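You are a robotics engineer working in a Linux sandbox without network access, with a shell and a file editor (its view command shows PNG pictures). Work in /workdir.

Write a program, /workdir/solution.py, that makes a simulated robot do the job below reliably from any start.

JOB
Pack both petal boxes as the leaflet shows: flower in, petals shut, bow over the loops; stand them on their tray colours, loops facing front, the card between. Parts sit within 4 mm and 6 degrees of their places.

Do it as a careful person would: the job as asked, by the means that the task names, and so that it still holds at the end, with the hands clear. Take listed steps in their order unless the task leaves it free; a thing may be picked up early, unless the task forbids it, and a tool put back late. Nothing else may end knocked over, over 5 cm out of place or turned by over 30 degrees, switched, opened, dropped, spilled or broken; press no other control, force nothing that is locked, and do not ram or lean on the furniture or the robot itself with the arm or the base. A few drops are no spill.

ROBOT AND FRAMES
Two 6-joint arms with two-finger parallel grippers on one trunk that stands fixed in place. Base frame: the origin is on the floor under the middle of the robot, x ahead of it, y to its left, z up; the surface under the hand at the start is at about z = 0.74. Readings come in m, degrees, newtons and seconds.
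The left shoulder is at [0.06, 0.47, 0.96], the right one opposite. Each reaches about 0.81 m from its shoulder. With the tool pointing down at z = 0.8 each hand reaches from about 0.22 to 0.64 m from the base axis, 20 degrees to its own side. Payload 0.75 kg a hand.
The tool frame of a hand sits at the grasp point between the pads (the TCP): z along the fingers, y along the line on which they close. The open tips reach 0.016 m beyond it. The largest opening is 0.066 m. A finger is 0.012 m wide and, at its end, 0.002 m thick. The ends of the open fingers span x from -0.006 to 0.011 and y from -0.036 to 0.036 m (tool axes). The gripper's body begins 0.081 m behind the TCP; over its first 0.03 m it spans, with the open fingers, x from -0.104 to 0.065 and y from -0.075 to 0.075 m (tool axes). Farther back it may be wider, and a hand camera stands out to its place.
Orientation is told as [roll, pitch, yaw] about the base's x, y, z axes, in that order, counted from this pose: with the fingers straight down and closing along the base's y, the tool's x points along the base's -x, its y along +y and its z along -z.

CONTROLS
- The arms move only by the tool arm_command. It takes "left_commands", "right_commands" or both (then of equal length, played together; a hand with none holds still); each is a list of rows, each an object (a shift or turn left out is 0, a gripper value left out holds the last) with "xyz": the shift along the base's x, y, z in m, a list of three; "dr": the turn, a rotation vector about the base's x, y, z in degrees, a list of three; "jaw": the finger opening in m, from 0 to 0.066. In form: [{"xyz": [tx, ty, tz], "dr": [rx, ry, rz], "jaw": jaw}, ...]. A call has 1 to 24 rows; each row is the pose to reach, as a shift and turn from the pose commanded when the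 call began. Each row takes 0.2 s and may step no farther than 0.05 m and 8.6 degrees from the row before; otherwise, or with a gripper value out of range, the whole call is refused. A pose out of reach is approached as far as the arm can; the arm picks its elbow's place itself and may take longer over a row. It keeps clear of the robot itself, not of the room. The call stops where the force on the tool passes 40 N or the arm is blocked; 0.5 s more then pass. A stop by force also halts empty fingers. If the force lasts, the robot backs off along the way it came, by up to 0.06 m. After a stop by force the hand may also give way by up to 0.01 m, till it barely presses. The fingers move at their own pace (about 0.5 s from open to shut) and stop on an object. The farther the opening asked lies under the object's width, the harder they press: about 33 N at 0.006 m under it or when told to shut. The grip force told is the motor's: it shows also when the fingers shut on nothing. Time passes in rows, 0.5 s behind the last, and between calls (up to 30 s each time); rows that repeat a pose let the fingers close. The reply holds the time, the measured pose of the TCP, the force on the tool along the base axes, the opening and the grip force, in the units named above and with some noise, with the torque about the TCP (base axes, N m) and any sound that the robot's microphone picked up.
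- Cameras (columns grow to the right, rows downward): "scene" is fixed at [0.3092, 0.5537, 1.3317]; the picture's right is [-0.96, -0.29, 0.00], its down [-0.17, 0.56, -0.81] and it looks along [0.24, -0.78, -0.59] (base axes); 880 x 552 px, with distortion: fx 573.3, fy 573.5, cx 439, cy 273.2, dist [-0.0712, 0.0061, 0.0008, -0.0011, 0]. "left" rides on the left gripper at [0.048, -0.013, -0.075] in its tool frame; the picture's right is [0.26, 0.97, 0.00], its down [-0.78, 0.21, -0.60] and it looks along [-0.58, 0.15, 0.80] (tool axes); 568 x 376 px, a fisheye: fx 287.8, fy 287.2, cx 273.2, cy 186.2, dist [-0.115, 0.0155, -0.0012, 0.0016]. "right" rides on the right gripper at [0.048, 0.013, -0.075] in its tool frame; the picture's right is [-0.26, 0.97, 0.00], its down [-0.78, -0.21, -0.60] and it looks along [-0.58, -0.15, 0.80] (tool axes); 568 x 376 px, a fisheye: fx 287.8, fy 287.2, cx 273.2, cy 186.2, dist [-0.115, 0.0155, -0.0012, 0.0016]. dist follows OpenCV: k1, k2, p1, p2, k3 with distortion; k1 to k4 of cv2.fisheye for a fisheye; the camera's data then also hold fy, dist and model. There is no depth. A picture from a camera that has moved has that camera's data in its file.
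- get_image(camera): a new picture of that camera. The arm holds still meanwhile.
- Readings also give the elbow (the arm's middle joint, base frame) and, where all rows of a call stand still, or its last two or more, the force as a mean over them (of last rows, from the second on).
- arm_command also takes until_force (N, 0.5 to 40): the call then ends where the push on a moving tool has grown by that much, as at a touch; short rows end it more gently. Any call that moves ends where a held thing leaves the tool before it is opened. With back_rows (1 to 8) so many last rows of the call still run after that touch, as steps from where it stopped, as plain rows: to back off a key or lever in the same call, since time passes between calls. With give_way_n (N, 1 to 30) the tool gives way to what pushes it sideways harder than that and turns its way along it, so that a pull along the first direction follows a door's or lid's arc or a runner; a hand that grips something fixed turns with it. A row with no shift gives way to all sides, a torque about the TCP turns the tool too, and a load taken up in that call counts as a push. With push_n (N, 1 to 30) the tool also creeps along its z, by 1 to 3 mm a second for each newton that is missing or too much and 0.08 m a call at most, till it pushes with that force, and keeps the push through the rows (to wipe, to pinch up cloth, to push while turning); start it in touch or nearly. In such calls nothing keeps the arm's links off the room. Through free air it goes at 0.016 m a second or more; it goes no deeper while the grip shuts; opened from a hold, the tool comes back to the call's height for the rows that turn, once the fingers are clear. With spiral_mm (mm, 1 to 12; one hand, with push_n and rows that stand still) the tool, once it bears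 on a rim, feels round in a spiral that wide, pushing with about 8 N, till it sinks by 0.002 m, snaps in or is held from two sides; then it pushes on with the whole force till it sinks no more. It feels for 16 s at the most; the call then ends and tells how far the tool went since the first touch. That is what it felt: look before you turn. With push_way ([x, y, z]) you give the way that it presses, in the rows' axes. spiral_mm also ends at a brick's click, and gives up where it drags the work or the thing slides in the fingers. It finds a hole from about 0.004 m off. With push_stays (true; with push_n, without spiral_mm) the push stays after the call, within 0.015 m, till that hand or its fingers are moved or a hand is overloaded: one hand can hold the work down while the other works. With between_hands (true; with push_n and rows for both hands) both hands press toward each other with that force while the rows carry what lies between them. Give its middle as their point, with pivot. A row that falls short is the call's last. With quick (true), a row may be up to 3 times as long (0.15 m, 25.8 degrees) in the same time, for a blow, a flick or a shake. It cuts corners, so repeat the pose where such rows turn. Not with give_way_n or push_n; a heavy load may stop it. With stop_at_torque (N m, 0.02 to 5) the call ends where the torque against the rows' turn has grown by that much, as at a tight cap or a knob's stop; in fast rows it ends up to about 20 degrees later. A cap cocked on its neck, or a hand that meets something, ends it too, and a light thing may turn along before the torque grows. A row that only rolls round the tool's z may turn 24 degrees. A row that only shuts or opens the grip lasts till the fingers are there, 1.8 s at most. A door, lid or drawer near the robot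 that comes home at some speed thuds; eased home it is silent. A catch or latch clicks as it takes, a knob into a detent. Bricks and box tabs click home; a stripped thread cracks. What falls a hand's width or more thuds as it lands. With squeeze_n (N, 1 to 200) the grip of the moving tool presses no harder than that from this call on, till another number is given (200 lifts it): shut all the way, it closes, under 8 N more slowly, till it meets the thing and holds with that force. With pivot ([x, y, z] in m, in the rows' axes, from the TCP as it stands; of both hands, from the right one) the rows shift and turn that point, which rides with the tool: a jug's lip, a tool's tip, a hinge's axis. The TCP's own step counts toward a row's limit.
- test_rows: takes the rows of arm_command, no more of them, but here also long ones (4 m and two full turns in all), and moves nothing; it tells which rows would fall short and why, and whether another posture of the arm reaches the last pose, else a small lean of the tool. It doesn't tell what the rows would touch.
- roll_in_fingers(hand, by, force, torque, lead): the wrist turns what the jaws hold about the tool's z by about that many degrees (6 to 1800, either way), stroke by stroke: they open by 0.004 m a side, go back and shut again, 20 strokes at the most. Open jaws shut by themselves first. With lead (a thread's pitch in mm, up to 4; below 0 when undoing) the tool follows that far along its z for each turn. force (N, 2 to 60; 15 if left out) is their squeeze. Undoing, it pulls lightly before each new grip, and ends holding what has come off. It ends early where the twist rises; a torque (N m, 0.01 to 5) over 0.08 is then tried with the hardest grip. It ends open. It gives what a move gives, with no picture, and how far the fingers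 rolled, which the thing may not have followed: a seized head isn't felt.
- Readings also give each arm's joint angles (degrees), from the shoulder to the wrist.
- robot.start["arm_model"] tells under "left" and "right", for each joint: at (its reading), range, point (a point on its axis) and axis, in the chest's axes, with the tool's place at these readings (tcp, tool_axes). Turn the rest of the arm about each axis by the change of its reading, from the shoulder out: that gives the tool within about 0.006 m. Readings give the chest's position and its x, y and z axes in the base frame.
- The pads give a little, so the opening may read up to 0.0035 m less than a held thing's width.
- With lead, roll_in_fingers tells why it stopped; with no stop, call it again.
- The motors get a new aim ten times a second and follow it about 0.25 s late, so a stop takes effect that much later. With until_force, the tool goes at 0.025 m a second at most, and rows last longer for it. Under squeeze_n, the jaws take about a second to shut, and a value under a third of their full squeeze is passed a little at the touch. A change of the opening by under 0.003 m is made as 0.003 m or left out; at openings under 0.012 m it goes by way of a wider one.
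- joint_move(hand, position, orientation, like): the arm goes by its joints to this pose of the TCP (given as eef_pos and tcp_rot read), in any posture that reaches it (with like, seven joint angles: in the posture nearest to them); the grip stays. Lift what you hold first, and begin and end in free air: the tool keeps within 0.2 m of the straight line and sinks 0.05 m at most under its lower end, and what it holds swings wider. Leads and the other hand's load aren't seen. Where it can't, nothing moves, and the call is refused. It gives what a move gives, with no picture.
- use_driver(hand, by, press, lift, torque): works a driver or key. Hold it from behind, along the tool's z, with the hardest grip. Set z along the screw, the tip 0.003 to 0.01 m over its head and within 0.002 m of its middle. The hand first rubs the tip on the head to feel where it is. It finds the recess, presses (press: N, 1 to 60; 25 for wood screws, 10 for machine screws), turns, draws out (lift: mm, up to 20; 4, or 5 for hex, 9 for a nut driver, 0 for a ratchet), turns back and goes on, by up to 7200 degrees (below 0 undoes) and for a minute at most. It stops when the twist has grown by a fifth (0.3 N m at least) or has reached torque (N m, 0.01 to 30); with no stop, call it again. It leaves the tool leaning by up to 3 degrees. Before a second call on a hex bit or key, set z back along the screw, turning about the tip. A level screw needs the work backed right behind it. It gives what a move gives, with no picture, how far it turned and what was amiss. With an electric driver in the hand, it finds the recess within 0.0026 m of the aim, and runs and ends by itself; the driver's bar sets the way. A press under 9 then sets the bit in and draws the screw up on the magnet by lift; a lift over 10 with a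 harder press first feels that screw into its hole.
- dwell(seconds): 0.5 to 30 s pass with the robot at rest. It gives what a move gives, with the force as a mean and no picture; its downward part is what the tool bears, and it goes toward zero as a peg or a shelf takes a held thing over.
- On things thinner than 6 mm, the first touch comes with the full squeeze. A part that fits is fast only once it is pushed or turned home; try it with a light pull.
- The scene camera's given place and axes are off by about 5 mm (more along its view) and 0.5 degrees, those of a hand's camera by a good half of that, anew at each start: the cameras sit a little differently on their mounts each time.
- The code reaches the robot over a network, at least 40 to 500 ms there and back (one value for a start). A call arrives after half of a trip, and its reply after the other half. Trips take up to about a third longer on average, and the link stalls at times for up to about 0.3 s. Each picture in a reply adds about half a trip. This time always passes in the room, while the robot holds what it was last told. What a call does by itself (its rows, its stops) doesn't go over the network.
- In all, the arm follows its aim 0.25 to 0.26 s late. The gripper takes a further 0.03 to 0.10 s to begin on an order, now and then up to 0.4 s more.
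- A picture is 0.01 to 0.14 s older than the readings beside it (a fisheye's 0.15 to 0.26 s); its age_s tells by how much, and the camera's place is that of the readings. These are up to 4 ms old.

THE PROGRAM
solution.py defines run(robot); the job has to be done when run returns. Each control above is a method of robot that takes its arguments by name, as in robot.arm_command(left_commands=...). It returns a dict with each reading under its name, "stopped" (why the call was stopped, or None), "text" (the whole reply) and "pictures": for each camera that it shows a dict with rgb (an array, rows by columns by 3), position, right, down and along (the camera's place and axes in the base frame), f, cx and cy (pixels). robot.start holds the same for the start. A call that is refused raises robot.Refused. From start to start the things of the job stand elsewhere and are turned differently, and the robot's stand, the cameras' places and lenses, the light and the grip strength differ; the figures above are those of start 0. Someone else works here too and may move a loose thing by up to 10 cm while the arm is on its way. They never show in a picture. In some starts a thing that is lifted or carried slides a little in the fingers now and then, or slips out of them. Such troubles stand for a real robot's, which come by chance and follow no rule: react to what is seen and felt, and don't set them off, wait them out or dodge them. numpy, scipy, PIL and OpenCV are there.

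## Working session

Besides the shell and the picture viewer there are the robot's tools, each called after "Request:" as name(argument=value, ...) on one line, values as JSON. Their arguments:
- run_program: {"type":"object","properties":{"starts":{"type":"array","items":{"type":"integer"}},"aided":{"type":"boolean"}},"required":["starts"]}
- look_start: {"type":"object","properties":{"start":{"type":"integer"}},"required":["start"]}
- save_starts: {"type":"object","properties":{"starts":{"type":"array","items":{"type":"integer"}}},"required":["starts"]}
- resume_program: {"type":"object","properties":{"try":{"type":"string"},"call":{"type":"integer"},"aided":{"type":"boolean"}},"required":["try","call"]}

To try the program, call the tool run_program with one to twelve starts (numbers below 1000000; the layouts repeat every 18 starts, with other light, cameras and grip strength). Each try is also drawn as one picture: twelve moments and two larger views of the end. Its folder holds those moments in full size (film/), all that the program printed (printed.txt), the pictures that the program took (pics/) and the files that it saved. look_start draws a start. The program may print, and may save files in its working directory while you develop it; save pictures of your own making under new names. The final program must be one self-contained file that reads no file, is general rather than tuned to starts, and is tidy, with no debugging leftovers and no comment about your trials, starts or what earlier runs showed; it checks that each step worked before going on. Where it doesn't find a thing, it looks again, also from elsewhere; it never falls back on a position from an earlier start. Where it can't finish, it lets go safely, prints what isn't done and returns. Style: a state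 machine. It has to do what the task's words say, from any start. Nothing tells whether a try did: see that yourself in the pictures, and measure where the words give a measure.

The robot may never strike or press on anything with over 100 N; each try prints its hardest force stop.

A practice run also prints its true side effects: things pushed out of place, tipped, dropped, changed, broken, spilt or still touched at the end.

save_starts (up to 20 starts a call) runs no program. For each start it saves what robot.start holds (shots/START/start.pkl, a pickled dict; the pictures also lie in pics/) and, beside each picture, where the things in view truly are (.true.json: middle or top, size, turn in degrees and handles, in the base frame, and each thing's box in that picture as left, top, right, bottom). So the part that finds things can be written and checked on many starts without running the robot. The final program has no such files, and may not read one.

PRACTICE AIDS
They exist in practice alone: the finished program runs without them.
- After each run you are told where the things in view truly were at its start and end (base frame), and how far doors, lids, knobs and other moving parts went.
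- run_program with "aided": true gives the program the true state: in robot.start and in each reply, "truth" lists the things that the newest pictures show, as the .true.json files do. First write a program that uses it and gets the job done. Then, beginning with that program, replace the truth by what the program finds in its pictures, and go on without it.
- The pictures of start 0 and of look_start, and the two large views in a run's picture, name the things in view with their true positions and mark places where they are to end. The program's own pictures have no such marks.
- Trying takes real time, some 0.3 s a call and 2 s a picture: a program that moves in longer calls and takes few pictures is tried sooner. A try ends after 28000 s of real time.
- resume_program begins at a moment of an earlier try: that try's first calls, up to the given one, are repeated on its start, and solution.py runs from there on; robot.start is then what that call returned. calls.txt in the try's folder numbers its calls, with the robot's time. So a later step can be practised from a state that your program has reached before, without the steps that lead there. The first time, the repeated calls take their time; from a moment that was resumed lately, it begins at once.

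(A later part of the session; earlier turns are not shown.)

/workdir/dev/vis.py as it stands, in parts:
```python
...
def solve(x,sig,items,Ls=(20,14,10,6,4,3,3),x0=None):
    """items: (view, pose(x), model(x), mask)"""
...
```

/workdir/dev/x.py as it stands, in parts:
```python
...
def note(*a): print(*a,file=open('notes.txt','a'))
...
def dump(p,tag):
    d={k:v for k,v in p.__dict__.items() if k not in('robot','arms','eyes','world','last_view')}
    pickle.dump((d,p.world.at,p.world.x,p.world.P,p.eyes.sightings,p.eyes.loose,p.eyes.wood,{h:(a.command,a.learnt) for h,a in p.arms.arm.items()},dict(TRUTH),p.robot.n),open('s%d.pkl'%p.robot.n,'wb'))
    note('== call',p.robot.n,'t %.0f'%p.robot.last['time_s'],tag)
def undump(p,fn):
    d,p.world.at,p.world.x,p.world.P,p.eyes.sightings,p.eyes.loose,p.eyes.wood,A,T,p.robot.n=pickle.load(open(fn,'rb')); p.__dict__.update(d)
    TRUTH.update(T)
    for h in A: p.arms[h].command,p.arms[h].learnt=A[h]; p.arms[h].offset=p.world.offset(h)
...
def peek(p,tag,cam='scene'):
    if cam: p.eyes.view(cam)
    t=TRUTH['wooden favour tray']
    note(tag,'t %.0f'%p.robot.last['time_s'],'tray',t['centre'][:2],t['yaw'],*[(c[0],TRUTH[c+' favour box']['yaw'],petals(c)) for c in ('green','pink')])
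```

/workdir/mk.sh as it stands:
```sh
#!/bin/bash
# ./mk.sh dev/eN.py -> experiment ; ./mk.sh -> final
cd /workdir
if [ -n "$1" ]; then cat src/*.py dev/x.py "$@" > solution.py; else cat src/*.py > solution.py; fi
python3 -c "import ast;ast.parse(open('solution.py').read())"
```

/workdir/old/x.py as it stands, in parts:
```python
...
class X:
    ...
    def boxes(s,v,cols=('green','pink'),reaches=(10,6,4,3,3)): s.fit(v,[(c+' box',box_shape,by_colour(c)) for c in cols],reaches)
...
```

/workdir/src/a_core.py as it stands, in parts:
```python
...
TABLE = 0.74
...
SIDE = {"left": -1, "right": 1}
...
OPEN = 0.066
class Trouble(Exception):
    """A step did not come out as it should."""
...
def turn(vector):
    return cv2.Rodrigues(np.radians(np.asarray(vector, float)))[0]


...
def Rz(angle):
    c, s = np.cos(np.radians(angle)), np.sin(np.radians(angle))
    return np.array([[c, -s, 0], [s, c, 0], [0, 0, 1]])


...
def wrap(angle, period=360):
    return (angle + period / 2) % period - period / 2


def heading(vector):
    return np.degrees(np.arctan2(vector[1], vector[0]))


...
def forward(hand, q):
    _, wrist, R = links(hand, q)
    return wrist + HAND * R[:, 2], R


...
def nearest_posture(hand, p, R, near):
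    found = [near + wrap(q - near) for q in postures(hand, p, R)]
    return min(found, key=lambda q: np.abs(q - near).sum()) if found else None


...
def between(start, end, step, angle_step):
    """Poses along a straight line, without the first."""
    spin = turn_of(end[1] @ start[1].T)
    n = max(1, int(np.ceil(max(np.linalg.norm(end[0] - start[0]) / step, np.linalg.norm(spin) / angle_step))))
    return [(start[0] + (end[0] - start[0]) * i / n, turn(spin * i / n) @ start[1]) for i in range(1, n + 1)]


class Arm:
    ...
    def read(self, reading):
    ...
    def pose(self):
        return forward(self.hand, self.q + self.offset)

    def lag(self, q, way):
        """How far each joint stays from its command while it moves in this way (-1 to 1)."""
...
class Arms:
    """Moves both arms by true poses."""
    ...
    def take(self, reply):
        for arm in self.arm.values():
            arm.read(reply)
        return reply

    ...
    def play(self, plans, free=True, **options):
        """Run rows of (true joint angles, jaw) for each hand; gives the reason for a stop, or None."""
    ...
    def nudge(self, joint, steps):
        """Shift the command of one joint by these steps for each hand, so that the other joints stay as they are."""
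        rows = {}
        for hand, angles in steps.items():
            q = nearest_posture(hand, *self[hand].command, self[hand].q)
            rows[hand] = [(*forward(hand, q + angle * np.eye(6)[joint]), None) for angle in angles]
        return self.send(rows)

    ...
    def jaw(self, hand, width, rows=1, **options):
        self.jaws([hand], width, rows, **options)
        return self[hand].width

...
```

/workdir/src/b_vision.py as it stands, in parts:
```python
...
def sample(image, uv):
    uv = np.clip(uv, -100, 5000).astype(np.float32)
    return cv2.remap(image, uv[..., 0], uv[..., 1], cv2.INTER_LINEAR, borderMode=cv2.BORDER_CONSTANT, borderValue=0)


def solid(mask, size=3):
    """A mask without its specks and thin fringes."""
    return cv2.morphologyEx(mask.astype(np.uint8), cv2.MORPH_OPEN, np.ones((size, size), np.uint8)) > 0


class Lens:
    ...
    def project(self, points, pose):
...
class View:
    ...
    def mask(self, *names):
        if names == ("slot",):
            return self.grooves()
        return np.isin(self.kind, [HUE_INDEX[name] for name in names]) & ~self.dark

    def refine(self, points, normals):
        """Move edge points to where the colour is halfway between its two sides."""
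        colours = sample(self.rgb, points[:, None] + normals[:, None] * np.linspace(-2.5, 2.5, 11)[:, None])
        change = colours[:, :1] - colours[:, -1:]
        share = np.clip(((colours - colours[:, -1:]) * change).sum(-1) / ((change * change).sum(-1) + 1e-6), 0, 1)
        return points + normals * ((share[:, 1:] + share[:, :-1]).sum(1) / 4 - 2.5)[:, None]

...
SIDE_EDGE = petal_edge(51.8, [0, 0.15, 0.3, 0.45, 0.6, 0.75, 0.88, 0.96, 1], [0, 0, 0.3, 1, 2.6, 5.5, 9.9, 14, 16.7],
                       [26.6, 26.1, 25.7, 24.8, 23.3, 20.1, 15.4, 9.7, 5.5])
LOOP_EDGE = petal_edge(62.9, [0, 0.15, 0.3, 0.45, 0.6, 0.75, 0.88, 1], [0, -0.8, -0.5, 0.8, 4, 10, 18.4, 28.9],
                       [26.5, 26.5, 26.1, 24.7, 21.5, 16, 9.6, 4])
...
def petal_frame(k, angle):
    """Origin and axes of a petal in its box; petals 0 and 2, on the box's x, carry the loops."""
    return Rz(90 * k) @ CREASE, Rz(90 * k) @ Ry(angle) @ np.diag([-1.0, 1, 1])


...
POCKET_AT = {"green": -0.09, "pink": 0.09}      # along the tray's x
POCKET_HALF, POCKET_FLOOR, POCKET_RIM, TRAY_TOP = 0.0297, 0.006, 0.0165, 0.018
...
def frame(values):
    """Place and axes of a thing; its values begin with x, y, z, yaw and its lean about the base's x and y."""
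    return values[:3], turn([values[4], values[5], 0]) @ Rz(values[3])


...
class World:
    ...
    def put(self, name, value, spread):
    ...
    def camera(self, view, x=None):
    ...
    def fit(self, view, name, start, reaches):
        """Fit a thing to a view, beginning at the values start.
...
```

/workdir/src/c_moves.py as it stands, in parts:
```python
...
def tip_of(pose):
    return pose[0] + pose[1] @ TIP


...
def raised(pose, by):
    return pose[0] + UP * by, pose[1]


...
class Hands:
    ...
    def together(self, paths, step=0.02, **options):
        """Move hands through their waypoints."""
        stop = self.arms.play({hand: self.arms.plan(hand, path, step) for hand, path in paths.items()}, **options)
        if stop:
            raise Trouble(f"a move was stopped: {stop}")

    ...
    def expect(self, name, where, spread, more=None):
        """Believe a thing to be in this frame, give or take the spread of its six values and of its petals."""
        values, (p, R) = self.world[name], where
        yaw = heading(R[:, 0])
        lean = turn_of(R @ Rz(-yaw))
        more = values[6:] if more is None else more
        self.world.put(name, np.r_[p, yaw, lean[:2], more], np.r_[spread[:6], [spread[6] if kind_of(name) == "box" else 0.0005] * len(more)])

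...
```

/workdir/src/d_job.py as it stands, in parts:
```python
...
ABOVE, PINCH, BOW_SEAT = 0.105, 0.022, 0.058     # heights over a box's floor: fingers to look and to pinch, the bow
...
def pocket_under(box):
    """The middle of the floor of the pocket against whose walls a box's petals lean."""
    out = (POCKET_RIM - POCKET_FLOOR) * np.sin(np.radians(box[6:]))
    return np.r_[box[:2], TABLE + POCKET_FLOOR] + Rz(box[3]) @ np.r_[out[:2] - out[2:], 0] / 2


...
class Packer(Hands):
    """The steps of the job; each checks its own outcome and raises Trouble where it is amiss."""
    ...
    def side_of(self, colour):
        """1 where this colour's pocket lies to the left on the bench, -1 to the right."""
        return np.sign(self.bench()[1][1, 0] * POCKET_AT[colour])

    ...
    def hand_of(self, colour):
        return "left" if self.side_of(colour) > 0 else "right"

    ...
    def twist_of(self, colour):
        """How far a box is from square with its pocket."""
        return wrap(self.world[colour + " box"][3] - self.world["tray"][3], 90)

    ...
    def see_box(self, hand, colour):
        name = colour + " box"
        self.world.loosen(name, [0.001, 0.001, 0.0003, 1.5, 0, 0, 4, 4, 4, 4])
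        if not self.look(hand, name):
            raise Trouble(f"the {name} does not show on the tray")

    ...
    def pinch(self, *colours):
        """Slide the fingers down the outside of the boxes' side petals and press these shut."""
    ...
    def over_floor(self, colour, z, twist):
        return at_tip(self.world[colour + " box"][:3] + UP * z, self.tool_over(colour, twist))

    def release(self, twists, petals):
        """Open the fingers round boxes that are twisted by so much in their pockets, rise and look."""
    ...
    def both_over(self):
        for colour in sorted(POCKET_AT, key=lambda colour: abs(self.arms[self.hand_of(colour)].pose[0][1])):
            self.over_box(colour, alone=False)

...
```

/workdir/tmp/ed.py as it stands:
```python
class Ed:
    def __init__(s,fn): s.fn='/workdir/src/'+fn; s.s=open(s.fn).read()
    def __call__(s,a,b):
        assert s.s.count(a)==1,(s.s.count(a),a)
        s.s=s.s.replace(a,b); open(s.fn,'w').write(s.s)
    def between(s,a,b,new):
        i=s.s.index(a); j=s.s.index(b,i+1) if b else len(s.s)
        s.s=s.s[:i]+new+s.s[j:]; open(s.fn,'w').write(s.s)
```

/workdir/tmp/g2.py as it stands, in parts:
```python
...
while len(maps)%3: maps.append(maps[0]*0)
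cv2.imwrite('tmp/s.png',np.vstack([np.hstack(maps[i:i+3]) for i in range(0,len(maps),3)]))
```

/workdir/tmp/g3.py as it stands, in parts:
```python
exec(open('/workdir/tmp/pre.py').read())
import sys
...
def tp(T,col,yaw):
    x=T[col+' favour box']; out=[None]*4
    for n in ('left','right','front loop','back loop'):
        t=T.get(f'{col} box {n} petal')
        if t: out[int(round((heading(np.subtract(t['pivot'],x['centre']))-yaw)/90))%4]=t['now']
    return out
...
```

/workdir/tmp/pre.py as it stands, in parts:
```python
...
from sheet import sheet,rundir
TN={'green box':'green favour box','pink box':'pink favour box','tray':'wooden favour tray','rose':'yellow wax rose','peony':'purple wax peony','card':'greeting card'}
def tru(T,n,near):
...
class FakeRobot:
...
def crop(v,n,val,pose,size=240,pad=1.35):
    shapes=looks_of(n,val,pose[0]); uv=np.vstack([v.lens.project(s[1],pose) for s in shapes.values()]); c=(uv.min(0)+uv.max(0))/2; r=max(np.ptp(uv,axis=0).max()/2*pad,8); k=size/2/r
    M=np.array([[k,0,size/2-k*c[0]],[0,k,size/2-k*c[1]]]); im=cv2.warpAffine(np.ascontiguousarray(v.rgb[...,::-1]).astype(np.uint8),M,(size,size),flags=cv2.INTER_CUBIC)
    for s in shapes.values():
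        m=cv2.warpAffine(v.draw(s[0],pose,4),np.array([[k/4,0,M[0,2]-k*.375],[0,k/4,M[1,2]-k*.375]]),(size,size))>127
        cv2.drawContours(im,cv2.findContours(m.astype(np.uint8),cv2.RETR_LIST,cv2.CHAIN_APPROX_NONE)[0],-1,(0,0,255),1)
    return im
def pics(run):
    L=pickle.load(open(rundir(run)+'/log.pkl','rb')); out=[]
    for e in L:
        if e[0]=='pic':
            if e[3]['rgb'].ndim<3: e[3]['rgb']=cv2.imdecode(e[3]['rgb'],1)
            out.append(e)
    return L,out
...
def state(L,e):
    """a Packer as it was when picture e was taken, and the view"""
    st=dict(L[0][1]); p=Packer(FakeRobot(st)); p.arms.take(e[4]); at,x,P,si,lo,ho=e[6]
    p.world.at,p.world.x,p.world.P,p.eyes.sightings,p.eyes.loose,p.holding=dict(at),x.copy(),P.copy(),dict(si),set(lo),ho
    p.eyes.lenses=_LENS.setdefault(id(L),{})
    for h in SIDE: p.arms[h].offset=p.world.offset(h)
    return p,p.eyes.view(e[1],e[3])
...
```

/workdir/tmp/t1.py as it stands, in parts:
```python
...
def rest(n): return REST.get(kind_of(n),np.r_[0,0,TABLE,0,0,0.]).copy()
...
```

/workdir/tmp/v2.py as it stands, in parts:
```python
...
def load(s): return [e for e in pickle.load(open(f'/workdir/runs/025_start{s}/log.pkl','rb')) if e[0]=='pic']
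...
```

```bash
cd /workdir
cp -r src old/src_0500 && python3 - <<'E'
exec(open('/workdir/tmp/ed.py').read())
e=Ed('b_vision.py')
e('''# ---------------------------------------------------------------- finding things in a picture
''','''# ---------------------------------------------------------------- the gaps between petals, seen from close by

def petal_rim(profile, heights, k, angle, beside):
    """Points, in the box's frame, on that edge of petal k which meets the petal beside it."""
    origin, axes = petal_frame(k, angle)
    return origin + (CubicSpline(profile[:, 2], profile)(heights) * [1, 1 if (beside - k) % 4 == 1 else -1, 1]) @ axes.T


def across(uv, outward):
    """The normals of curves in a picture."""
    along = np.gradient(uv, axis=-2)
    n = along[..., ::-1] * [1, -1] / np.linalg.norm(along, axis=-1, keepdims=True)
    return n * np.sign((n * outward).sum(-1, keepdims=True))


def brightening(image, uv, normals):
    return sample(image, uv + 1.3 * normals) - sample(image, uv - 1.3 * normals)


def fit_loop_petal(view, pose, colour, box, near, covered):
    """The box's values at which the edges of its near loop petal fit the picture, or None."""
    rims = np.array([petal_rim(LOOP_EDGE, np.linspace(0.018, 0.048, 31), near, 0, k) for k in (1, 3)])
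    spread, z = np.r_[0.0015, 0.0015, 0.002, 1.5, np.zeros(6)], np.zeros(10)
    light, bright, petal = view.light.astype(np.float32), view.rgb.sum(-1), view.mask(colour).astype(np.float32)

    def seen(z):
        p, R = frame(box + z * spread)
        return view.lens.project(p + rims @ R.T, pose)
    for reach in (20, 12, 6, 3, 3):
        uv, k = seen(z), np.arange(-reach, reach + 0.1, 0.5)
        n, uv = across(uv, uv - uv[::-1]).reshape(-1, 1, 2), uv.reshape(-1, 1, 2)
        line = uv + n * k[:, None]
        fall = -brightening(bright, line, n) * ((brightening(light, line, n) < -0.3) & (sample(petal, line - 4 * n) > 0.5)
                                                & (sample(covered, line) == 0))
        good, n = fall.max(1) > 50, n[:, 0]
        edge = view.refine(uv[:, 0] + n * k[fall.argmax(1)][:, None], n)

        def misses(z):
            return ((seen(z).reshape(-1, 2) - edge) * n).sum(1)[good]
        for _ in range(3):
            r = misses(z)
            J = np.transpose([(misses(z + 1e-3 * e) - r) / 1e-3 for e in np.eye(10)])
            w = 0.25 / (max(reach / 5, 0.5) ** 2 + r * r)
            z = z - np.linalg.solve((J.T * w) @ J + np.eye(10), (J.T * w) @ r + z)
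    good[good] = np.abs(r) < 1
    return box + z * spread if good.reshape(2, -1).sum(1).min() >= 10 else None


def gauge(view, pose, colour, box):
    """A box's values with its side petals' angles, from the dark gaps beside the near loop petal; or None."""
    near = 0 if (pose[0] - box[:3]) @ frame(box)[1][:, 0] > 0 else 2
    covered = cv2.dilate(solid(view.mask("bow"), 4).astype(np.float32), np.ones((7, 7), np.uint8))
    box = fit_loop_petal(view, pose, colour, box, near, covered)
    if box is None:
        return None
    (p, R), angles = frame(box), np.arange(-1.5, 20, 0.1)
    for k in (1, 3):
        rims = np.array([petal_rim(SIDE_EDGE, np.linspace(0.023, 0.041, 19), k, angle, near) for angle in angles])
        uv = view.lens.project(p + rims @ R.T, pose)
        free = sample(covered, uv) == 0
        rise = np.clip(brightening(view.light.astype(np.float32), uv, across(uv, np.gradient(uv, axis=0))), -0.5, 0.5)
        rise = (rise * free).sum(1) / np.maximum(free.sum(1), 8)
        around = [slice(max(0, i - 10), i + 11) for i in range(len(rise))]
        peaks = [i for i in range(len(rise)) if rise[i] == rise[around[i]].max() > max(0.07, 0.4 * rise.max())]
        if not peaks:
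            return None
        first = around[peaks[0]]
        box[6 + k] = np.average(angles[first], weights=np.maximum(rise[first] - 0.6 * rise[peaks[0]], 0)) + CARDBOARD
    return box


# ---------------------------------------------------------------- finding things in a picture
''')
e('''RING = np.array''','''CARDBOARD = 0.35        # half a petal's thickness, as an angle about its crease
RING = np.array''')
e=Ed('a_core.py')
e('''    def jaws(self''','''    def rest(self, *hands):
        """Command arms to where their joints' friction is idle, so that they do not creep."""
        self.play({hand: [(self[hand].q + self[hand].offset, None)] for hand in hands}, free=False)

    def inch(self, goals):
        """Bring hands to {hand: (point, direction)} along that direction alone, each by one joint of its wrist."""
        for _ in range(6):
            plans = {}
            for hand, (point, direction) in goals.items():
                q, now = self[hand].q + self[hand].offset, self[hand].pose[0]
                miss = (point - now) @ direction
                lever, joint = max((((forward(hand, q + joint)[0] - now) @ direction, joint) for joint in np.eye(6)[3:5]),
                                   key=lambda item: abs(item[0]))
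                if abs(miss) > 0.00012:
                    plans[hand] = [(q + joint * miss / lever, None)] * 2
            if not plans:
                return
            self.play(plans)
            self.rest(*plans)

    def jaws(self''')
e=Ed('d_job.py')
e.between('    def release(self','    def both_over','''    def rise(self, *colours):
        """Draw the open fingers up from round the boxes."""
        self.together({self.hand_of(colour): [raised(self.arms[self.hand_of(colour)].pose, z) for z in np.linspace(0, ABOVE - PINCH, 7)]
                       for colour in colours}, squeeze_n=200)

    def roll(self, ways, angle):
        """Turn the hands on the boxes {colour: way} about their own axes."""
        self.arms.nudge(5, {self.hand_of(colour): [-self.side_of(colour) * -way * angle] * 2 for colour, way in ways.items()})

    def side_petals(self, colour):
        """Measure the side petals' angles of a box that stands between its hand's fingers."""
        name, view = colour + " box", self.eyes.view(self.hand_of(colour))
        box = gauge(view, self.world.camera(view), colour, self.world[name])
        if box is None:
            return np.full(2, np.inf)
        self.expect(name, (np.r_[box[:2], TABLE + POCKET_FLOOR], Rz(box[3])), [0.001, 0.001, 0.0003, 1, 0.2, 0.2, 1], box[6:])
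        return box[[7, 9]]

    def wedge(self, ways):
        """Twist both pinched boxes, against each other, until their pockets' walls keep the petals shut."""
        self.together({self.hand_of(colour): [self.over_floor(colour, PINCH, way * twist) for twist in (0, 4, 8, 10, 10)]
                       for colour, way in ways.items()}, free=False)
        for colour, way in ways.items():
            box = self.world[colour + " box"]
            self.expect(colour + " box", (box[:3], Rz(box[3] + WEDGED * way - self.twist_of(colour))), [0.001] * 3 + [1] * 4)

    def balance(self, ways):
        """Shift each wedged box until its side petals share the play that is left; gives whether they are shut."""
        wide, roll, pinched = ways, 10 - WEDGED, {}
        for attempt in range(10):
            hands = [self.hand_of(colour) for colour in wide]
            pinched.update({hand: self.arms[hand].pose[0] for hand in hands})
            self.arms.jaws(hands, OPEN, 2)
            self.roll(wide, -roll)
            self.arms.rest(*hands)
            sides = {colour: self.side_petals(colour) for colour in ways}
            wide, roll, goals = {colour: way for colour, way in ways.items() if sides[colour].max() > SHUT}, 1.3, {}
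            if not wide or attempt == 9 or max(map(sum, sides.values())) > 13:
                break
            for colour in wide:
                hand, sideways = self.hand_of(colour), frame(self.world[colour + " box"])[1][:, 1]
                shift = (POCKET_RIM - POCKET_FLOOR) * np.radians(sides[colour] @ [0.5, -0.5])
                goals[hand] = pinched[hand] + sideways * shift, sideways
            self.arms.inch(goals)
            self.arms.jaws(goals, 0, squeeze_n=6)
            self.roll(wide, roll)
        return not wide

''')
e('''-self.side_of(colour) * -way * angle''','''self.side_of(colour) * way * angle''')
e.between('        for way in (1, -1, 1, -1, 1):','        raise Trouble("the petals do not stay','''        for way in (1, -1, 1, -1, 1):
            ways = {colour: way * self.side_of(colour) for colour in POCKET_AT}
            self.both_over()
            self.pinch(*POCKET_AT)
            self.wedge(ways)
            shut = self.balance(ways)
            self.rise(*POCKET_AT)
            green, pink = (pocket_under(self.world[colour + " box"]) for colour in POCKET_AT)
            self.expect("tray", (np.r_[(green + pink)[:2] / 2, TABLE], Rz(heading(pink - green))), [0.002, 0.002, 0.0003, 1, 0.2, 0.2])
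            if shut:
                return
''')
e('''        self.release({colour: 0}, [0, 15, 0, 15])
''','''        self.arms.jaw(hand, OPEN, 2)
        self.rise(colour)
        self.expect(name, (floor, Rz(turned)), [0.002, 0.002, 0.0003, 1.5, 0.2, 0.2, 1], [0, 15, 0, 15])
        self.see_box(hand, colour)
''')
e('''        self.expect(name, (floor, Rz(turned)), [0.001] * 3 + [1] * 4)
''','')
e('''

def from_rectangle''','''WEDGED, SHUT = 4.0, 5.5                  # a box's twist when it is wedged in its pocket; the most that a shut petal gapes


def from_rectangle''')
E
sed -n 1,12p src/d_job.py
cat > tmp/g4.py <<'E'
exec(open('/workdir/tmp/pre.py').read())
import sys
L,P=pics(sys.argv[1])
def tp(T,col,yaw):
    x=T[col+' favour box']; out=[None]*4
    for n in ('left','right','front loop','back loop'):
        t=T.get(f'{col} box {n} petal')
        if t: out[int(round((heading(np.subtract(t['pivot'],x['centre']))-yaw)/90))%4]=t['now']
    return out
rng=np.random.default_rng(0)
for i in range(2,len(P)):
    e=P[i]; p,v=state(L,e); col='green' if e[1]=='left' else 'pink'; n=col+' box'; w=p.world
    hp=p.arms[e[1]].pose; val=w[n]; val[:2]=tip_of(hp)[:2]; val[6:]=[0,5,0,5]
    val[3]=val[3]+wrap(heading(hp[1][:,0])-val[3],180)*.5
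    T=tp(e[5],col,val[3]); pose=w.camera(v); t0=time.time(); b=gauge(v,pose,col,val); dt=time.time()-t0
    if b is None: print(i,None); continue
    E=[]
    for _ in range(8):
        v2=b.copy(); v2[2]=val[2]; v2[:4]+=rng.normal(size=4)*[.0012,.001,.001,1.5]; g=gauge(v,pose,col,v2)
        if g is not None: E.append(g[[7,9]])
    print(i,e[1][0],(b-val)[:4]*[1e3,1e3,1e3,1],'true',T[1],T[3],'err',b[[7,9]]-[T[1],T[3]],len(E),np.std(E,0),'%.2f'%dt)
E
python3 tmp/g4.py 39
```

```text
# ---------------------------------------------------------------- the job

FLOWER_OF = {"green": "rose", "pink": "peony"}
BENCH = np.array([0.33, 0.0, TABLE])     # here both hands can point straight down into the tray
RESTING = 0.016                          # height of an open box's floor as it rests on a pocket's rim
ABOVE, PINCH, BOW_SEAT = 0.105, 0.022, 0.058     # heights over a box's floor: fingers to look and to pinch, the bow
WEDGED, SHUT = 4.0, 5.5                  # a box's twist when it is wedged in its pocket; the most that a shut petal gapes


def from_rectangle(points, where, half):
2 l [ 0.53 -0.23  2.31 -0.47] true -0.0 -0.0 err [ 0.97 -0.49] 8 [0.21 0.02] 0.10
3 None
4 l [ 0.13 -0.23  1.84  1.34] true 5.3 5.8 err [ 0.06 -0.13] 8 [0.08 0.06] 0.08
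5 r [ 1.27  0.27  1.42 -0.78] true 6.6 4.5 err [-0.19  0.07] 8 [0.42 0.09] 0.09
6 l [-0.55 -0.08  1.87  1.01] true 5.0 4.8 err [-0.07  0.07] 8 [0.07 0.06] 0.08
7 r [-0.42 -0.89  1.56 -0.68] true 4.0 5.9 err [-0.52 -0.02] 8 [0.09 0.05] 0.09
8 l [-0.72 -0.04  1.65  0.95] true 4.8 4.9 err [-0.06 -0.02] 8 [0.08 0.03] 0.09
9 r [ 0.09 -1.38  1.54 -0.72] true 3.9 5.9 err [-0.4   0.26] 8 [0.34 0.09] 0.10
10 l [ 0.12 -0.29  1.82  1.51] true 7.0 2.9 err [-0.07 -0.53] 8 [0.11 0.05] 0.09
11 r [ 0.92 -0.41  1.47 -0.43] true 2.5 7.7 err [-0.71  0.28] 8 [0.17 0.12] 0.09
12 l [ 0.78 -0.27  1.8  -0.28] true -0.0 -0.0 err [ 1.07 -0.56] 8 [0.17 0.01] 0.09
13 r [ 2.13 -0.    1.72 -0.73] true -0.0 -0.0 err [-0.57  0.67] 7 [0.01 0.02] 0.09
14 l [1.55 0.77 1.88 1.  ] true 7.1 2.7 err [ 0.06 -0.38] 8 [0.06 0.02] 0.09
15 r [ 1.7   0.17  1.65 -0.52] true 2.3 9.3 err [-0.7   0.54] 8 [0.2  0.18] 0.09
16 l [ 2.38 -0.22  1.84  2.43] true 10.7 2.3 err [ 0.64 -0.62] 8 [0.2  0.04] 0.08
17 r [ 2.32  0.18  2.22 -0.29] true 2.3 10.4 err [-1.08  0.7 ] 8 [0.25 0.19] 0.09
18 l [3.26 0.39 2.9  0.24] true 7.7 2.2 err [ 0.29 -0.85] 8 [0.3 0.3] 0.08
19 r [ 2.86  1.3   2.6  -0.74] true 1.9 11.1 err [-1.53  0.9 ] 8 [0.24 0.17] 0.10
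20 l [ 3.87 -0.85  2.55  0.34] true 9.5 1.9 err [ 0.63 -1.09] 8 [0.25 0.19] 0.09
21 r [ 2.92  0.91  2.84 -0.42] true 2.2 10.0 err [-1.51  0.89] 8 [0.29 0.18] 0.09
22 l [ 4.24 -1.92  2.99  0.07] true 10.4 1.9 err [ 0.78 -1.49] 8 [0.47 0.41] 0.09
23 r [ 3.93  1.51  3.07 -0.23] true 2.1 10.6 err [-0.77  0.94] 8 [0.15 0.21] 0.08
```

```bash
cd /workdir && cat >> dev/x.py <<'E'
def petals_as(col,yaw):
    x=TRUTH[col+' favour box']; out=[None]*4
    for n in ('left','right','front loop','back loop'):
        t=TRUTH.get(f'{col} box {n} petal')
        if t: out[int(round((heading(np.subtract(t['pivot'],x['centre']))-yaw)/90))%4]=t['now']
    return out
_sp=Packer.side_petals
def _sp2(p,colour):
    r=_sp(p,colour); v=p.world[colour+' box']; h=p.hand_of(colour)
    if TRUTH:
        t=TRUTH['wooden favour tray']; b=TRUTH[colour+' favour box']
        note('  G c%d t%.0f'%(p.robot.n,p.robot.last['time_s']),colour[0],np.round(r,1),'true',petals_as(colour,v[3]),'yaw',b['yaw'],'%.1f'%v[3],'tray',t['centre'][:2],t['yaw'],'hand',np.round(p.arms[h].pose[0]*1e3,1),'card',TRUTH.get('greeting card',{}).get('tilt'))
    else: note('  G c%d'%p.robot.n,colour[0],np.round(r,1))
    return r
Packer.side_petals=_sp2
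_inch=Arms.inch
def _inch2(a,goals):
    n=a.robot.n; before={h:(g[0]-a[h].pose[0])@g[1] for h,g in goals.items()}; _inch(a,goals)
    note('    inch',a.robot.n-n,'calls',*['%s %.2f -> %.2f'%(h[0],before[h]*1e3,(g[0]-a[h].pose[0])@g[1]*1e3) for h,g in goals.items()])
Arms.inch=_inch2
E
cat > dev/e40.py <<'E'
def main(p):
    undump(p,'/workdir/runs/037_start9/s338.pkl')
    for k in range(3):
        p.shut(); peek(p,'shut %d'%k,None)
    dump(p,'end')
E
./mk.sh dev/e40.py
```

```text
(no output)
```

Request:
resume_program(try="037_start9", call=338, aided=true)

```text
start 9: the program ran to its end; ended at 816 s after 126 calls; force stops 0; side effects: none; picture: runs/040_start9/film.png
truly, at the start (base frame, m): wooden favour tray middle [0.51, -0.004, 0.749], turned -80.0 degrees; green favour box middle [0.374, -0.015, 0.74], turned 61.0 degrees; yellow wax rose middle [0.258, 0.172, 0.755], turned -19.0 degrees; ribbon bow middle [0.438, 0.282, 0.746], turned 169.0 degrees; pink favour box middle [0.398, -0.227, 0.74], turned 99.0 degrees; purple wax peony middle [0.394, -0.398, 0.75], turned -135.0 degrees; ribbon bow middle [0.259, -0.261, 0.746], turned 107.0 degrees; greeting card middle [0.519, -0.218, 0.773], turned -95.0 degrees; pink box front loop petal middle [0.407, -0.283, 0.757], turned to 72.1 degrees (shut 0.0, open 70.0); pink box left petal middle [0.348, -0.235, 0.752], turned to 72.2 degrees (shut 0.0, open 70.0); pink box right petal middle [0.448, -0.219, 0.752], turned to 72.2 degrees (shut 0.0, open 70.0); pink box back loop petal middle [0.389, -0.171, 0.757], turned to 72.1 degrees (shut 0.0, open 70.0); card holder middle [0.519, -0.218, 0.75], turned -95.0 degrees; green box left petal middle [0.33, 0.009, 0.752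], turned to 72.2 degrees (shut 0.0, open 70.0); green box back loop petal middle [0.401, 0.035, 0.757], turned to 72.1 degrees (shut 0.0, open 70.0); green box front loop petal middle [0.346, -0.065, 0.757], turned to 72.1 degrees (shut 0.0, open 70.0)
truly, at the end (base frame, m): wooden favour tray middle [0.325, -0.001, 0.749], turned -89.0 degrees; green favour box middle [0.324, 0.089, 0.746], turned 5.0 degrees; yellow wax rose middle [0.325, 0.087, 0.762], turned -102.0 degrees; ribbon bow middle [0.325, 0.089, 0.81], turned 5.0 degrees; pink favour box middle [0.326, -0.091, 0.746], turned 177.0 degrees; ribbon bow middle [0.327, -0.091, 0.81], turned 177.0 degrees; greeting card middle [0.329, -0.001, 0.771], turned -89.0 degrees; green box back loop petal middle [0.346, 0.091, 0.779], turned to -0.0 degrees (shut 0.0, open 70.0); pink box front loop petal middle [0.348, -0.092, 0.779], turned to -0.0 degrees (shut 0.0, open 70.0); pink box back loop petal middle [0.305, -0.09, 0.779], turned to -0.0 degrees (shut 0.0, open 70.0); green box front loop petal middle [0.303, 0.087, 0.779], turned to -0.0 degrees (shut 0.0, open 70.0); pink box right petal middle [0.328, -0.064, 0.772], turned to 5.1 degrees (shut 0.0, open 70.0); green box left petal middle [0.322, 0.115, 0.772], turned to 4.6 degrees (shut 0.0, open 70.0); pink box left petal middle [0.325, -0.118, 0.772], turned to 4.7 degrees (shut 0.0, open 70.0); green box right petal middle [0.326, 0.062, 0.772], turned to 5.2 degrees (shut 0.0, open 70.0); card holder middle [0.518, -0.218, 0.75], turned -95.0 degrees
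truly, parts that move: pink box front loop petal turns from 0 (shut) to 70 (open) degrees: 72.1 at the start, -0 to 72.1 on the way, -0 at the end; pink box left petal turns from 0 (shut) to 70 (open) degrees: 72.2 at the start, -0 to 72.2 on the way, 4.7 at the end; pink box right petal turns from 0 (shut) to 70 (open) degrees: 72.2 at the start, -0 to 72.2 on the way, 5.1 at the end; pink box back loop petal turns from 0 (shut) to 70 (open) degrees: 72.1 at the start, -0 to 72.1 on the way, -0 at the end; green box left petal turns from 0 (shut) to 70 (open) degrees: 72.2 at the start, -0 to 72.2 on the way, 4.6 at the end; green box back loop petal turns from 0 (shut) to 70 (open) degrees: 72.1 at the start, -0 to 72.1 on the way, -0 at the end; green box front loop petal turns from 0 (shut) to 70 (open) degrees: 72.1 at the start, -0 to 72.1 on the way, -0 at the end; green box right petal turns from 0 (shut) to 70 (open) degrees: 6 at the start, -0 to 6 on the way, 5.2 at the end
```

```bash
cd /workdir && grep -v "^  c[0-9]" runs/040_start9/notes.txt | cut -c1-200
```

```text
  G c353 t677 g [4.3 5.1] true [-0.0, 4.7, -0.0, 5.2] yaw 4.0 4.8 tray [0.326, -0.001] -90.0 hand [331.6  93.7 783.6] card 8
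  G c354 t677 p [5.1 4.5] true [-0.0, 5.5, -0.0, 4.4] yaw 176.0 -4.0 tray [0.326, -0.001] -90.0 hand [333.  -87.4 783.1] card 8
shut 0 t 680 tray [0.326, -0.001] -90.0 ('g', 4.0, [-0.0, 4.7, -0.0, 5.2]) ('p', 176.0, [-0.0, 4.4, -0.0, 5.5])
  G c369 t699 g [3.6 6.2] true [-0.0, 4.0, -0.0, 5.9] yaw 4.0 4.9 tray [0.326, -0.001] -90.0 hand [330.7  94.6 782.5] card 9
  G c370 t699 p [4.4 4.9] true [-0.0, 4.8, -0.0, 5.0] yaw 176.0 -3.8 tray [0.326, -0.001] -90.0 hand [333.1 -88.2 784.6] card 9
    inch 8 calls l -0.73 -> 0.12
  G c384 t716 g [6.2 2.9] true [-0.0, 6.6, -0.0, 3.2] yaw 4.0 5.2 tray [0.326, -0.001] -90.0 hand [330.3  93.2 783.7] card 9
  G c385 t716 p [4.9 5.1] true [-0.0, 5.1, -0.0, 5.4] yaw 177.0 -3.8 tray [0.326, -0.001] -90.0 hand [333.1 -88.1 785.5] card 9
    inch 4 calls l 0.70 -> 0.10
  G c395 t730 g [5.7 3.5] true [-0.0, 6.0, -0.0, 3.8] yaw 4.0 5.3 tray [0.326, -0.001] -90.0 hand [329.4  94.1 784.9] card 9
  G c396 t730 p [5.4 5.5] true [-0.0, 5.5, -0.0, 5.7] yaw 177.0 -3.7 tray [0.326, -0.001] -90.0 hand [333.1 -88.  785.8] card 9
    inch 2 calls l -0.42 -> -0.11
  G c404 t740 g [3.6 5.8] true [-0.0, 4.0, -0.0, 5.8] yaw 5.0 5.3 tray [0.325, -0.001] -89.0 hand [329.7  93.6 785.8] card 9
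  G c405 t740 p [5.9 6. ] true [-0.0, 5.9, -0.0, 6.1] yaw 177.0 -3.5 tray [0.325, -0.001] -89.0 hand [333.3 -87.8 785.9] card 9
    inch 6 calls l 0.39 -> 0.05 r 0.11 -> 0.11
  G c417 t756 g [5.4 3.8] true [-0.0, 5.8, -0.0, 4.1] yaw 5.0 5.4 tray [0.325, -0.001] -89.0 hand [330.4  93.7 786.6] card 9
  G c418 t756 p [6.5 3.6] true [-0.0, 6.7, -0.0, 3.2] yaw 177.0 -3.7 tray [0.325, -0.001] -89.0 hand [333.2 -87.8 786.1] card 9
    inch 4 calls r 0.28 -> -0.04
  G c428 t769 g [5.6 4.3] true [-0.0, 6.1, -0.0, 4.4] yaw 4.0 5.4 tray [0.325, -0.001] -89.0 hand [330.4  93.6 787.5] card 9
  G c429 t769 p [5.7 4.4] true [-0.0, 6.0, -0.0, 3.9] yaw 177.0 -3.8 tray [0.325, -0.001] -89.0 hand [334.1 -87.4 787.4] card 9
    inch 12 calls l 0.39 -> 0.18 r -0.08 -> -0.36
  G c447 t792 g [4.1 5.1] true [-0.0, 4.6, -0.0, 5.3] yaw 5.0 5.6 tray [0.325, -0.001] -89.0 hand [329.8  93.6 789.2] card 9
  G c448 t792 p [5.2 4.8] true [-0.0, 5.5, -0.0, 4.7] yaw 177.0 -3.9 tray [0.325, -0.001] -89.0 hand [334.2 -86.2 788.5] card 9
shut 1 t 796 tray [0.325, -0.001] -89.0 ('g', 5.0, [-0.0, 4.6, -0.0, 5.3]) ('p', 177.0, [-0.0, 4.7, -0.0, 5.5])
  G c462 t812 g [4.2 5.1] true [-0.0, 4.6, -0.0, 5.2] yaw 5.0 5.5 tray [0.325, -0.001] -89.0 hand [331.3  95.  784.4] card 9
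  G c463 t812 p [4.9 4.8] true [-0.0, 5.1, -0.0, 4.7] yaw 177.0 -3.5 tray [0.325, -0.001] -89.0 hand [335.6 -87.6 785. ] card 9
shut 2 t 816 tray [0.325, -0.001] -89.0 ('g', 5.0, [-0.0, 4.6, -0.0, 5.2]) ('p', 177.0, [-0.0, 4.7, -0.0, 5.1])
== call 464 t 816 end
```

View /workdir/runs/040_start9/film.png

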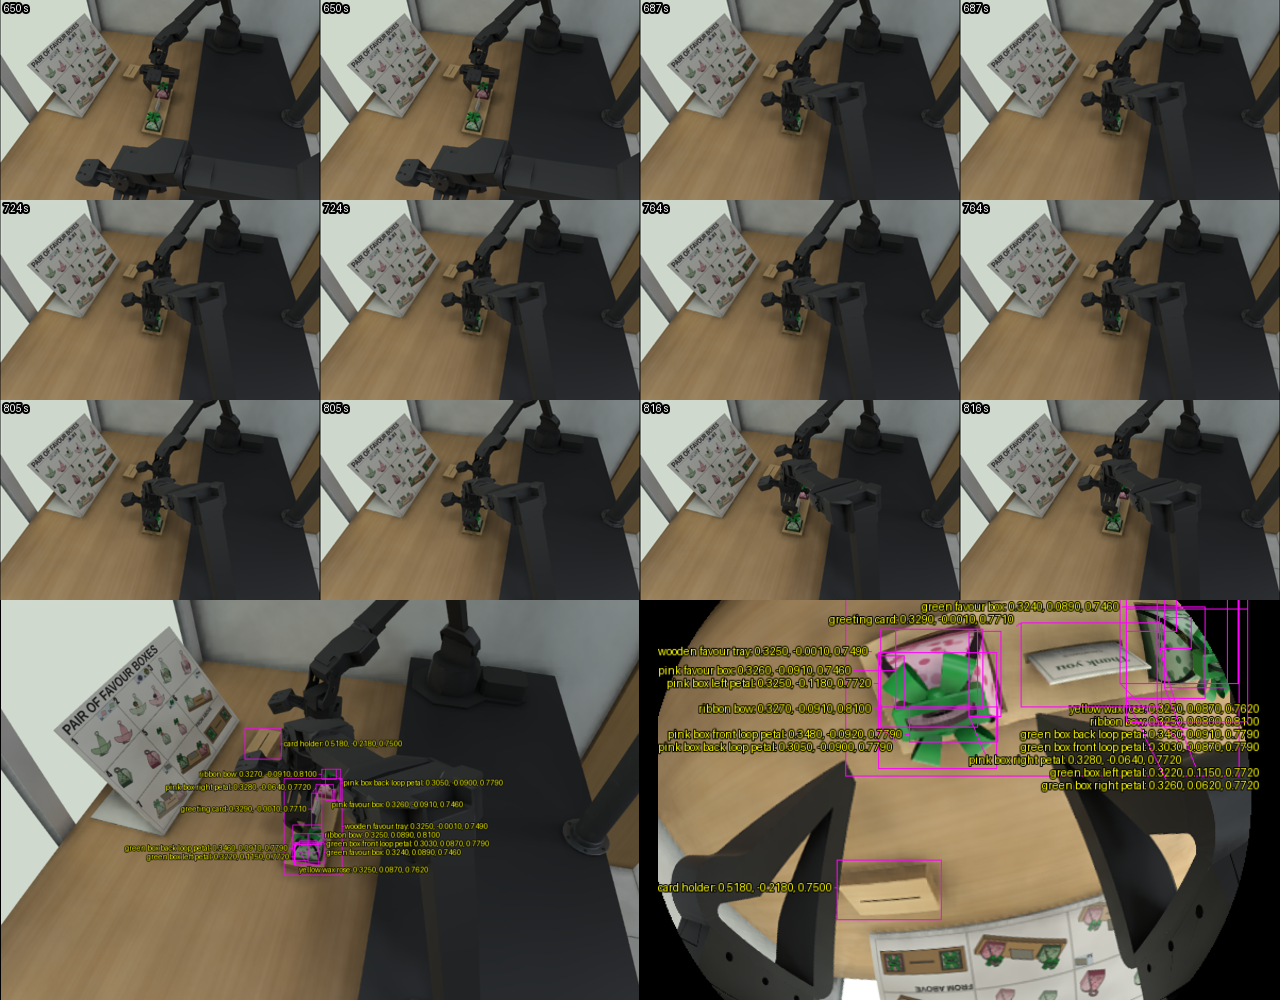

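```bash
cd /workdir && python3 - <<'E'
exec(open('/workdir/tmp/pre.py').read())
for run in ('39','40'):
  L,P=pics(run); A=Arms(FakeRobot(L[0][1]))
  d=pickle.load(open('/workdir/runs/037_start9/s338.pkl','rb'))
  cmd={h:d[7][h][0] for h in SIDE}; print('learnt',{h:d[7][h][1] for h in SIDE}) if run=='39' else None
  for e in L:
    if e[0]=='move':
        r=e[1]; A.take(r); kw=e[3]
        for h in SIDE:
            if h+'_commands' in kw:
                row=kw[h+'_commands'][-1]; cmd[h]=cmd[h][0]+row.get('xyz',np.zeros(3)),turn(row.get('dr',[0,0,0]))@cmd[h][1]
        if (run=='39' and e[4] in(346,352,368,390,404,411,418)) or (run=='40' and 366<=e[4]<=404 and e[4]%4==0):
            A['left'].learnt*=0
            print(e[4],'%.0f'%r['time_s'],*[(h[0],A[h].q-nearest_posture(h,*cmd[h],A[h].q),A[h].lag(A[h].q,0)[1:3].round(2).tolist(),r[h+'_wrist_force'][2]) for h in SIDE])
E
```

```text
learnt {'left': array([[-0.09, -0.13,  0.09, -0.06,  0.04, -0.07],
       [ 0.04, -0.21, -0.01,  0.19,  0.11, -0.06]]), 'right': array([[-0.02, -0.2 ,  0.02,  0.05, -0.13, -0.2 ],
       [-0.05, -0.16,  0.44,  0.12, -0.06,  0.07]])}
346 668 ('l', array([-0.05,  1.77,  0.47, -0.11,  0.32,  0.31]), [1.13, 0.39], -4.4) ('r', array([ 0.15,  0.31,  0.67, -0.15,  0.13,  0.12]), [1.14, 0.39], 1.5)
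352 678 ('l', array([-0.01,  1.36,  0.53, -0.04,  0.46,  0.03]), [1.13, 0.4], 0.0) ('r', array([ 0.12,  1.51,  0.61, -0.05, -0.25, -0.04]), [1.14, 0.39], 0.4)
368 697 ('l', array([ 0.  ,  1.13,  0.36, -0.13,  0.32, -0.  ]), [1.13, 0.4], -0.2) ('r', array([-0.02,  1.17,  0.7 ,  0.11,  0.  ,  0.02]), [1.13, 0.39], 0.6)
390 723 ('l', array([-0.08,  0.94,  0.37, -0.09,  0.23, -0.02]), [1.13, 0.4], -0.6) ('r', array([-0.05,  0.98,  0.52, -0.23,  0.15, -0.  ]), [1.14, 0.4], -1.1)
404 740 ('l', array([ 0.03,  0.83,  0.44, -0.21,  0.22,  0.15]), [1.13, 0.4], -0.2) ('r', array([-0.18,  0.91,  0.4 , -0.13,  0.05, -0.19]), [1.14, 0.4], 0.3)
411 749 ('l', array([-0.08,  0.85,  0.39, -0.1 ,  0.41, -0.11]), [1.13, 0.4], -0.4) ('r', array([-0.12,  0.86,  0.52, -0.15, -0.08, -0.01]), [1.14, 0.4], -0.4)
418 758 ('l', array([-0.08,  0.8 ,  0.37, -0.12,  0.41,  0.  ]), [1.13, 0.4], -0.4) ('r', array([-0.09,  0.83,  0.53, -0.15,  0.03,  0.01]), [1.14, 0.4], 0.1)
368 699 ('l', array([ 0.03,  0.97,  0.43, -0.02,  0.04,  0.08]), [1.12, 0.39], -1.4) ('r', array([ 0.01,  1.01,  0.48, -0.02,  0.06, -0.02]), [1.14, 0.39], -1.2)
372 702 ('l', array([ 0.02,  0.97,  0.41, -0.03,  0.11,  0.08]), [1.12, 0.39], -0.8) ('r', array([ 0.01,  0.91,  0.6 , -0.07, -0.1 ,  0.01]), [1.14, 0.39], -1.1)
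376 707 ('l', array([ 0.03,  0.96,  0.47, -0.06, -0.07,  0.1 ]), [1.13, 0.39], -1.0) ('r', array([ 0.01,  0.9 ,  0.55, -0.07, -0.04,  0.01]), [1.14, 0.39], -0.7)
380 712 ('l', array([-0.  ,  0.92,  0.48,  0.08,  0.09, -1.01]), [1.12, 0.39], 0.3) ('r', array([ 0.02,  0.87,  0.57, -0.06, -0.02,  0.02]), [1.14, 0.39], -0.2)
388 721 ('l', array([ 0.01,  0.98,  0.44, -0.03, -0.2 ,  0.07]), [1.12, 0.39], -1.5) ('r', array([ 0.03,  0.83,  0.58, -0.06, -0.  ,  0.02]), [1.14, 0.39], 0.1)
392 727 ('l', array([-0.02,  0.98,  0.28,  0.28,  0.3 , -0.64]), [1.12, 0.39], -1.3) ('r', array([ 0.04,  0.82,  0.55, -0.06,  0.04,  0.03]), [1.14, 0.39], -1.5)
400 736 ('l', array([-0.05,  0.96,  0.38,  0.22,  0.34, -0.73]), [1.12, 0.39], 0.2) ('r', array([ 0.  ,  0.79,  0.58, -0.  , -0.05, -0.04]), [1.14, 0.39], -0.6)
```

```bash
cd /workdir && python3 - <<'E'
exec(open('/workdir/tmp/ed.py').read())
e=Ed('a_core.py')
e('''        return sag - friction * way + self.learnt[0] * (1 - way) / 2 + self.learnt[1] * (1 + way) / 2
''','''        idle = np.array([0, -0.18, 0, 0, 0, 0]) * (1 - way * way)
        return sag + idle - friction * way + self.learnt[0] * (1 - way) / 2 + self.learnt[1] * (1 + way) / 2
''')
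e=Ed('b_vision.py')
e('CARDBOARD = 0.35 ','CARDBOARD = 0.55 ')
E
cat > tmp/g5.py <<'E'
exec(open('/workdir/tmp/pre.py').read())
L,P=pics('37'); ims=[]
for e in P[-3:]:
    p,v=state(L,e); w=p.world; t=e[5]['greeting card']; print(e[1],e[2],t['centre'],t['tilt'],t['yaw'],w['card'],w['tray'])
    ims.append(cv2.resize(e[3]['rgb'][...,::-1],None,fx=1,fy=1))
    if e is P[-1]:
      for half in (0.0012,0.0007,0.0004):
        CARD_HALF=(0.035,half)
        for lean in (0,-8,8):
            p,v=state(L,e); w=p.world
            val=w['card']; val[4:6]=[0,lean]
            w.put('card',val,[.002,.002,.0007,2,1,8,.0005])
            f=w.fit(v,'card',val,(24,16,10,6,4,3,3)); x=f.x[w.at['card']]; print(half,lean,'%.2f %.2f'%(f.fitting,f.in_sight),np.r_[x[:3]*1e3,x[3:6]],np.sqrt(np.diag(f.P))[w.at['card']][4:6])
        ims.append(crop(v,'card',x,w.camera(v,f.x),376))
cv2.imwrite('tmp/s.png',np.vstack([np.hstack(ims[:3]),np.pad(np.hstack(ims[3:]),((0,0),(0,568*3-376*3),(0,0)))]))
E
python3 tmp/g5.py
```

```text
right c338 look [0.328, -0.002, 0.771] 8 -90.0 [ 0.33  0.    0.75 90.52  0.    0.    0.01] [  0.33   0.     0.74 -89.48   0.    -0.  ]
right c340 look [0.328, -0.002, 0.771] 8 -90.0 [ 0.33  0.    0.75 90.14  0.86  6.36  0.01] [  0.33   0.     0.74 -89.43   0.    -0.  ]
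left c342 look [0.328, -0.002, 0.771] 8 -90.0 [ 0.33  0.    0.75 90.14  0.86  6.37  0.01] [  0.33   0.     0.74 -89.43   0.    -0.  ]
0.0012 0 0.28 0.98 [329.21   3.91 745.98  90.67  -0.19  -0.  ] [0.96 3.52]
0.0012 -8 0.24 0.95 [329.48   4.06 745.99  90.39  -0.18  -3.12] [0.97 4.24]
0.0012 8 0.83 0.80 [329.16   2.7  746.02  90.86  -0.11   8.88] [0.81 1.78]
0.0007 0 0.36 1.00 [329.1    4.   745.96  90.89  -0.14   0.7 ] [0.93 2.56]
0.0007 -8 0.29 0.72 [329.54   4.02 745.99  90.27  -0.1   -3.49] [0.99 4.4 ]
0.0007 8 0.78 0.77 [328.63   2.99 746.09  90.39  -0.22  10.68] [0.73 1.88]
0.0004 0 0.36 0.95 [329.03   3.73 745.87  91.52   0.21   2.3 ] [0.91 2.31]
0.0004 -8 0.33 0.93 [329.24   4.58 745.95  90.94  -0.28  -2.27] [0.94 2.55]
0.0004 8 0.76 0.80 [328.78   3.09 746.1   90.02  -0.26   9.45] [0.69 2.09]
```

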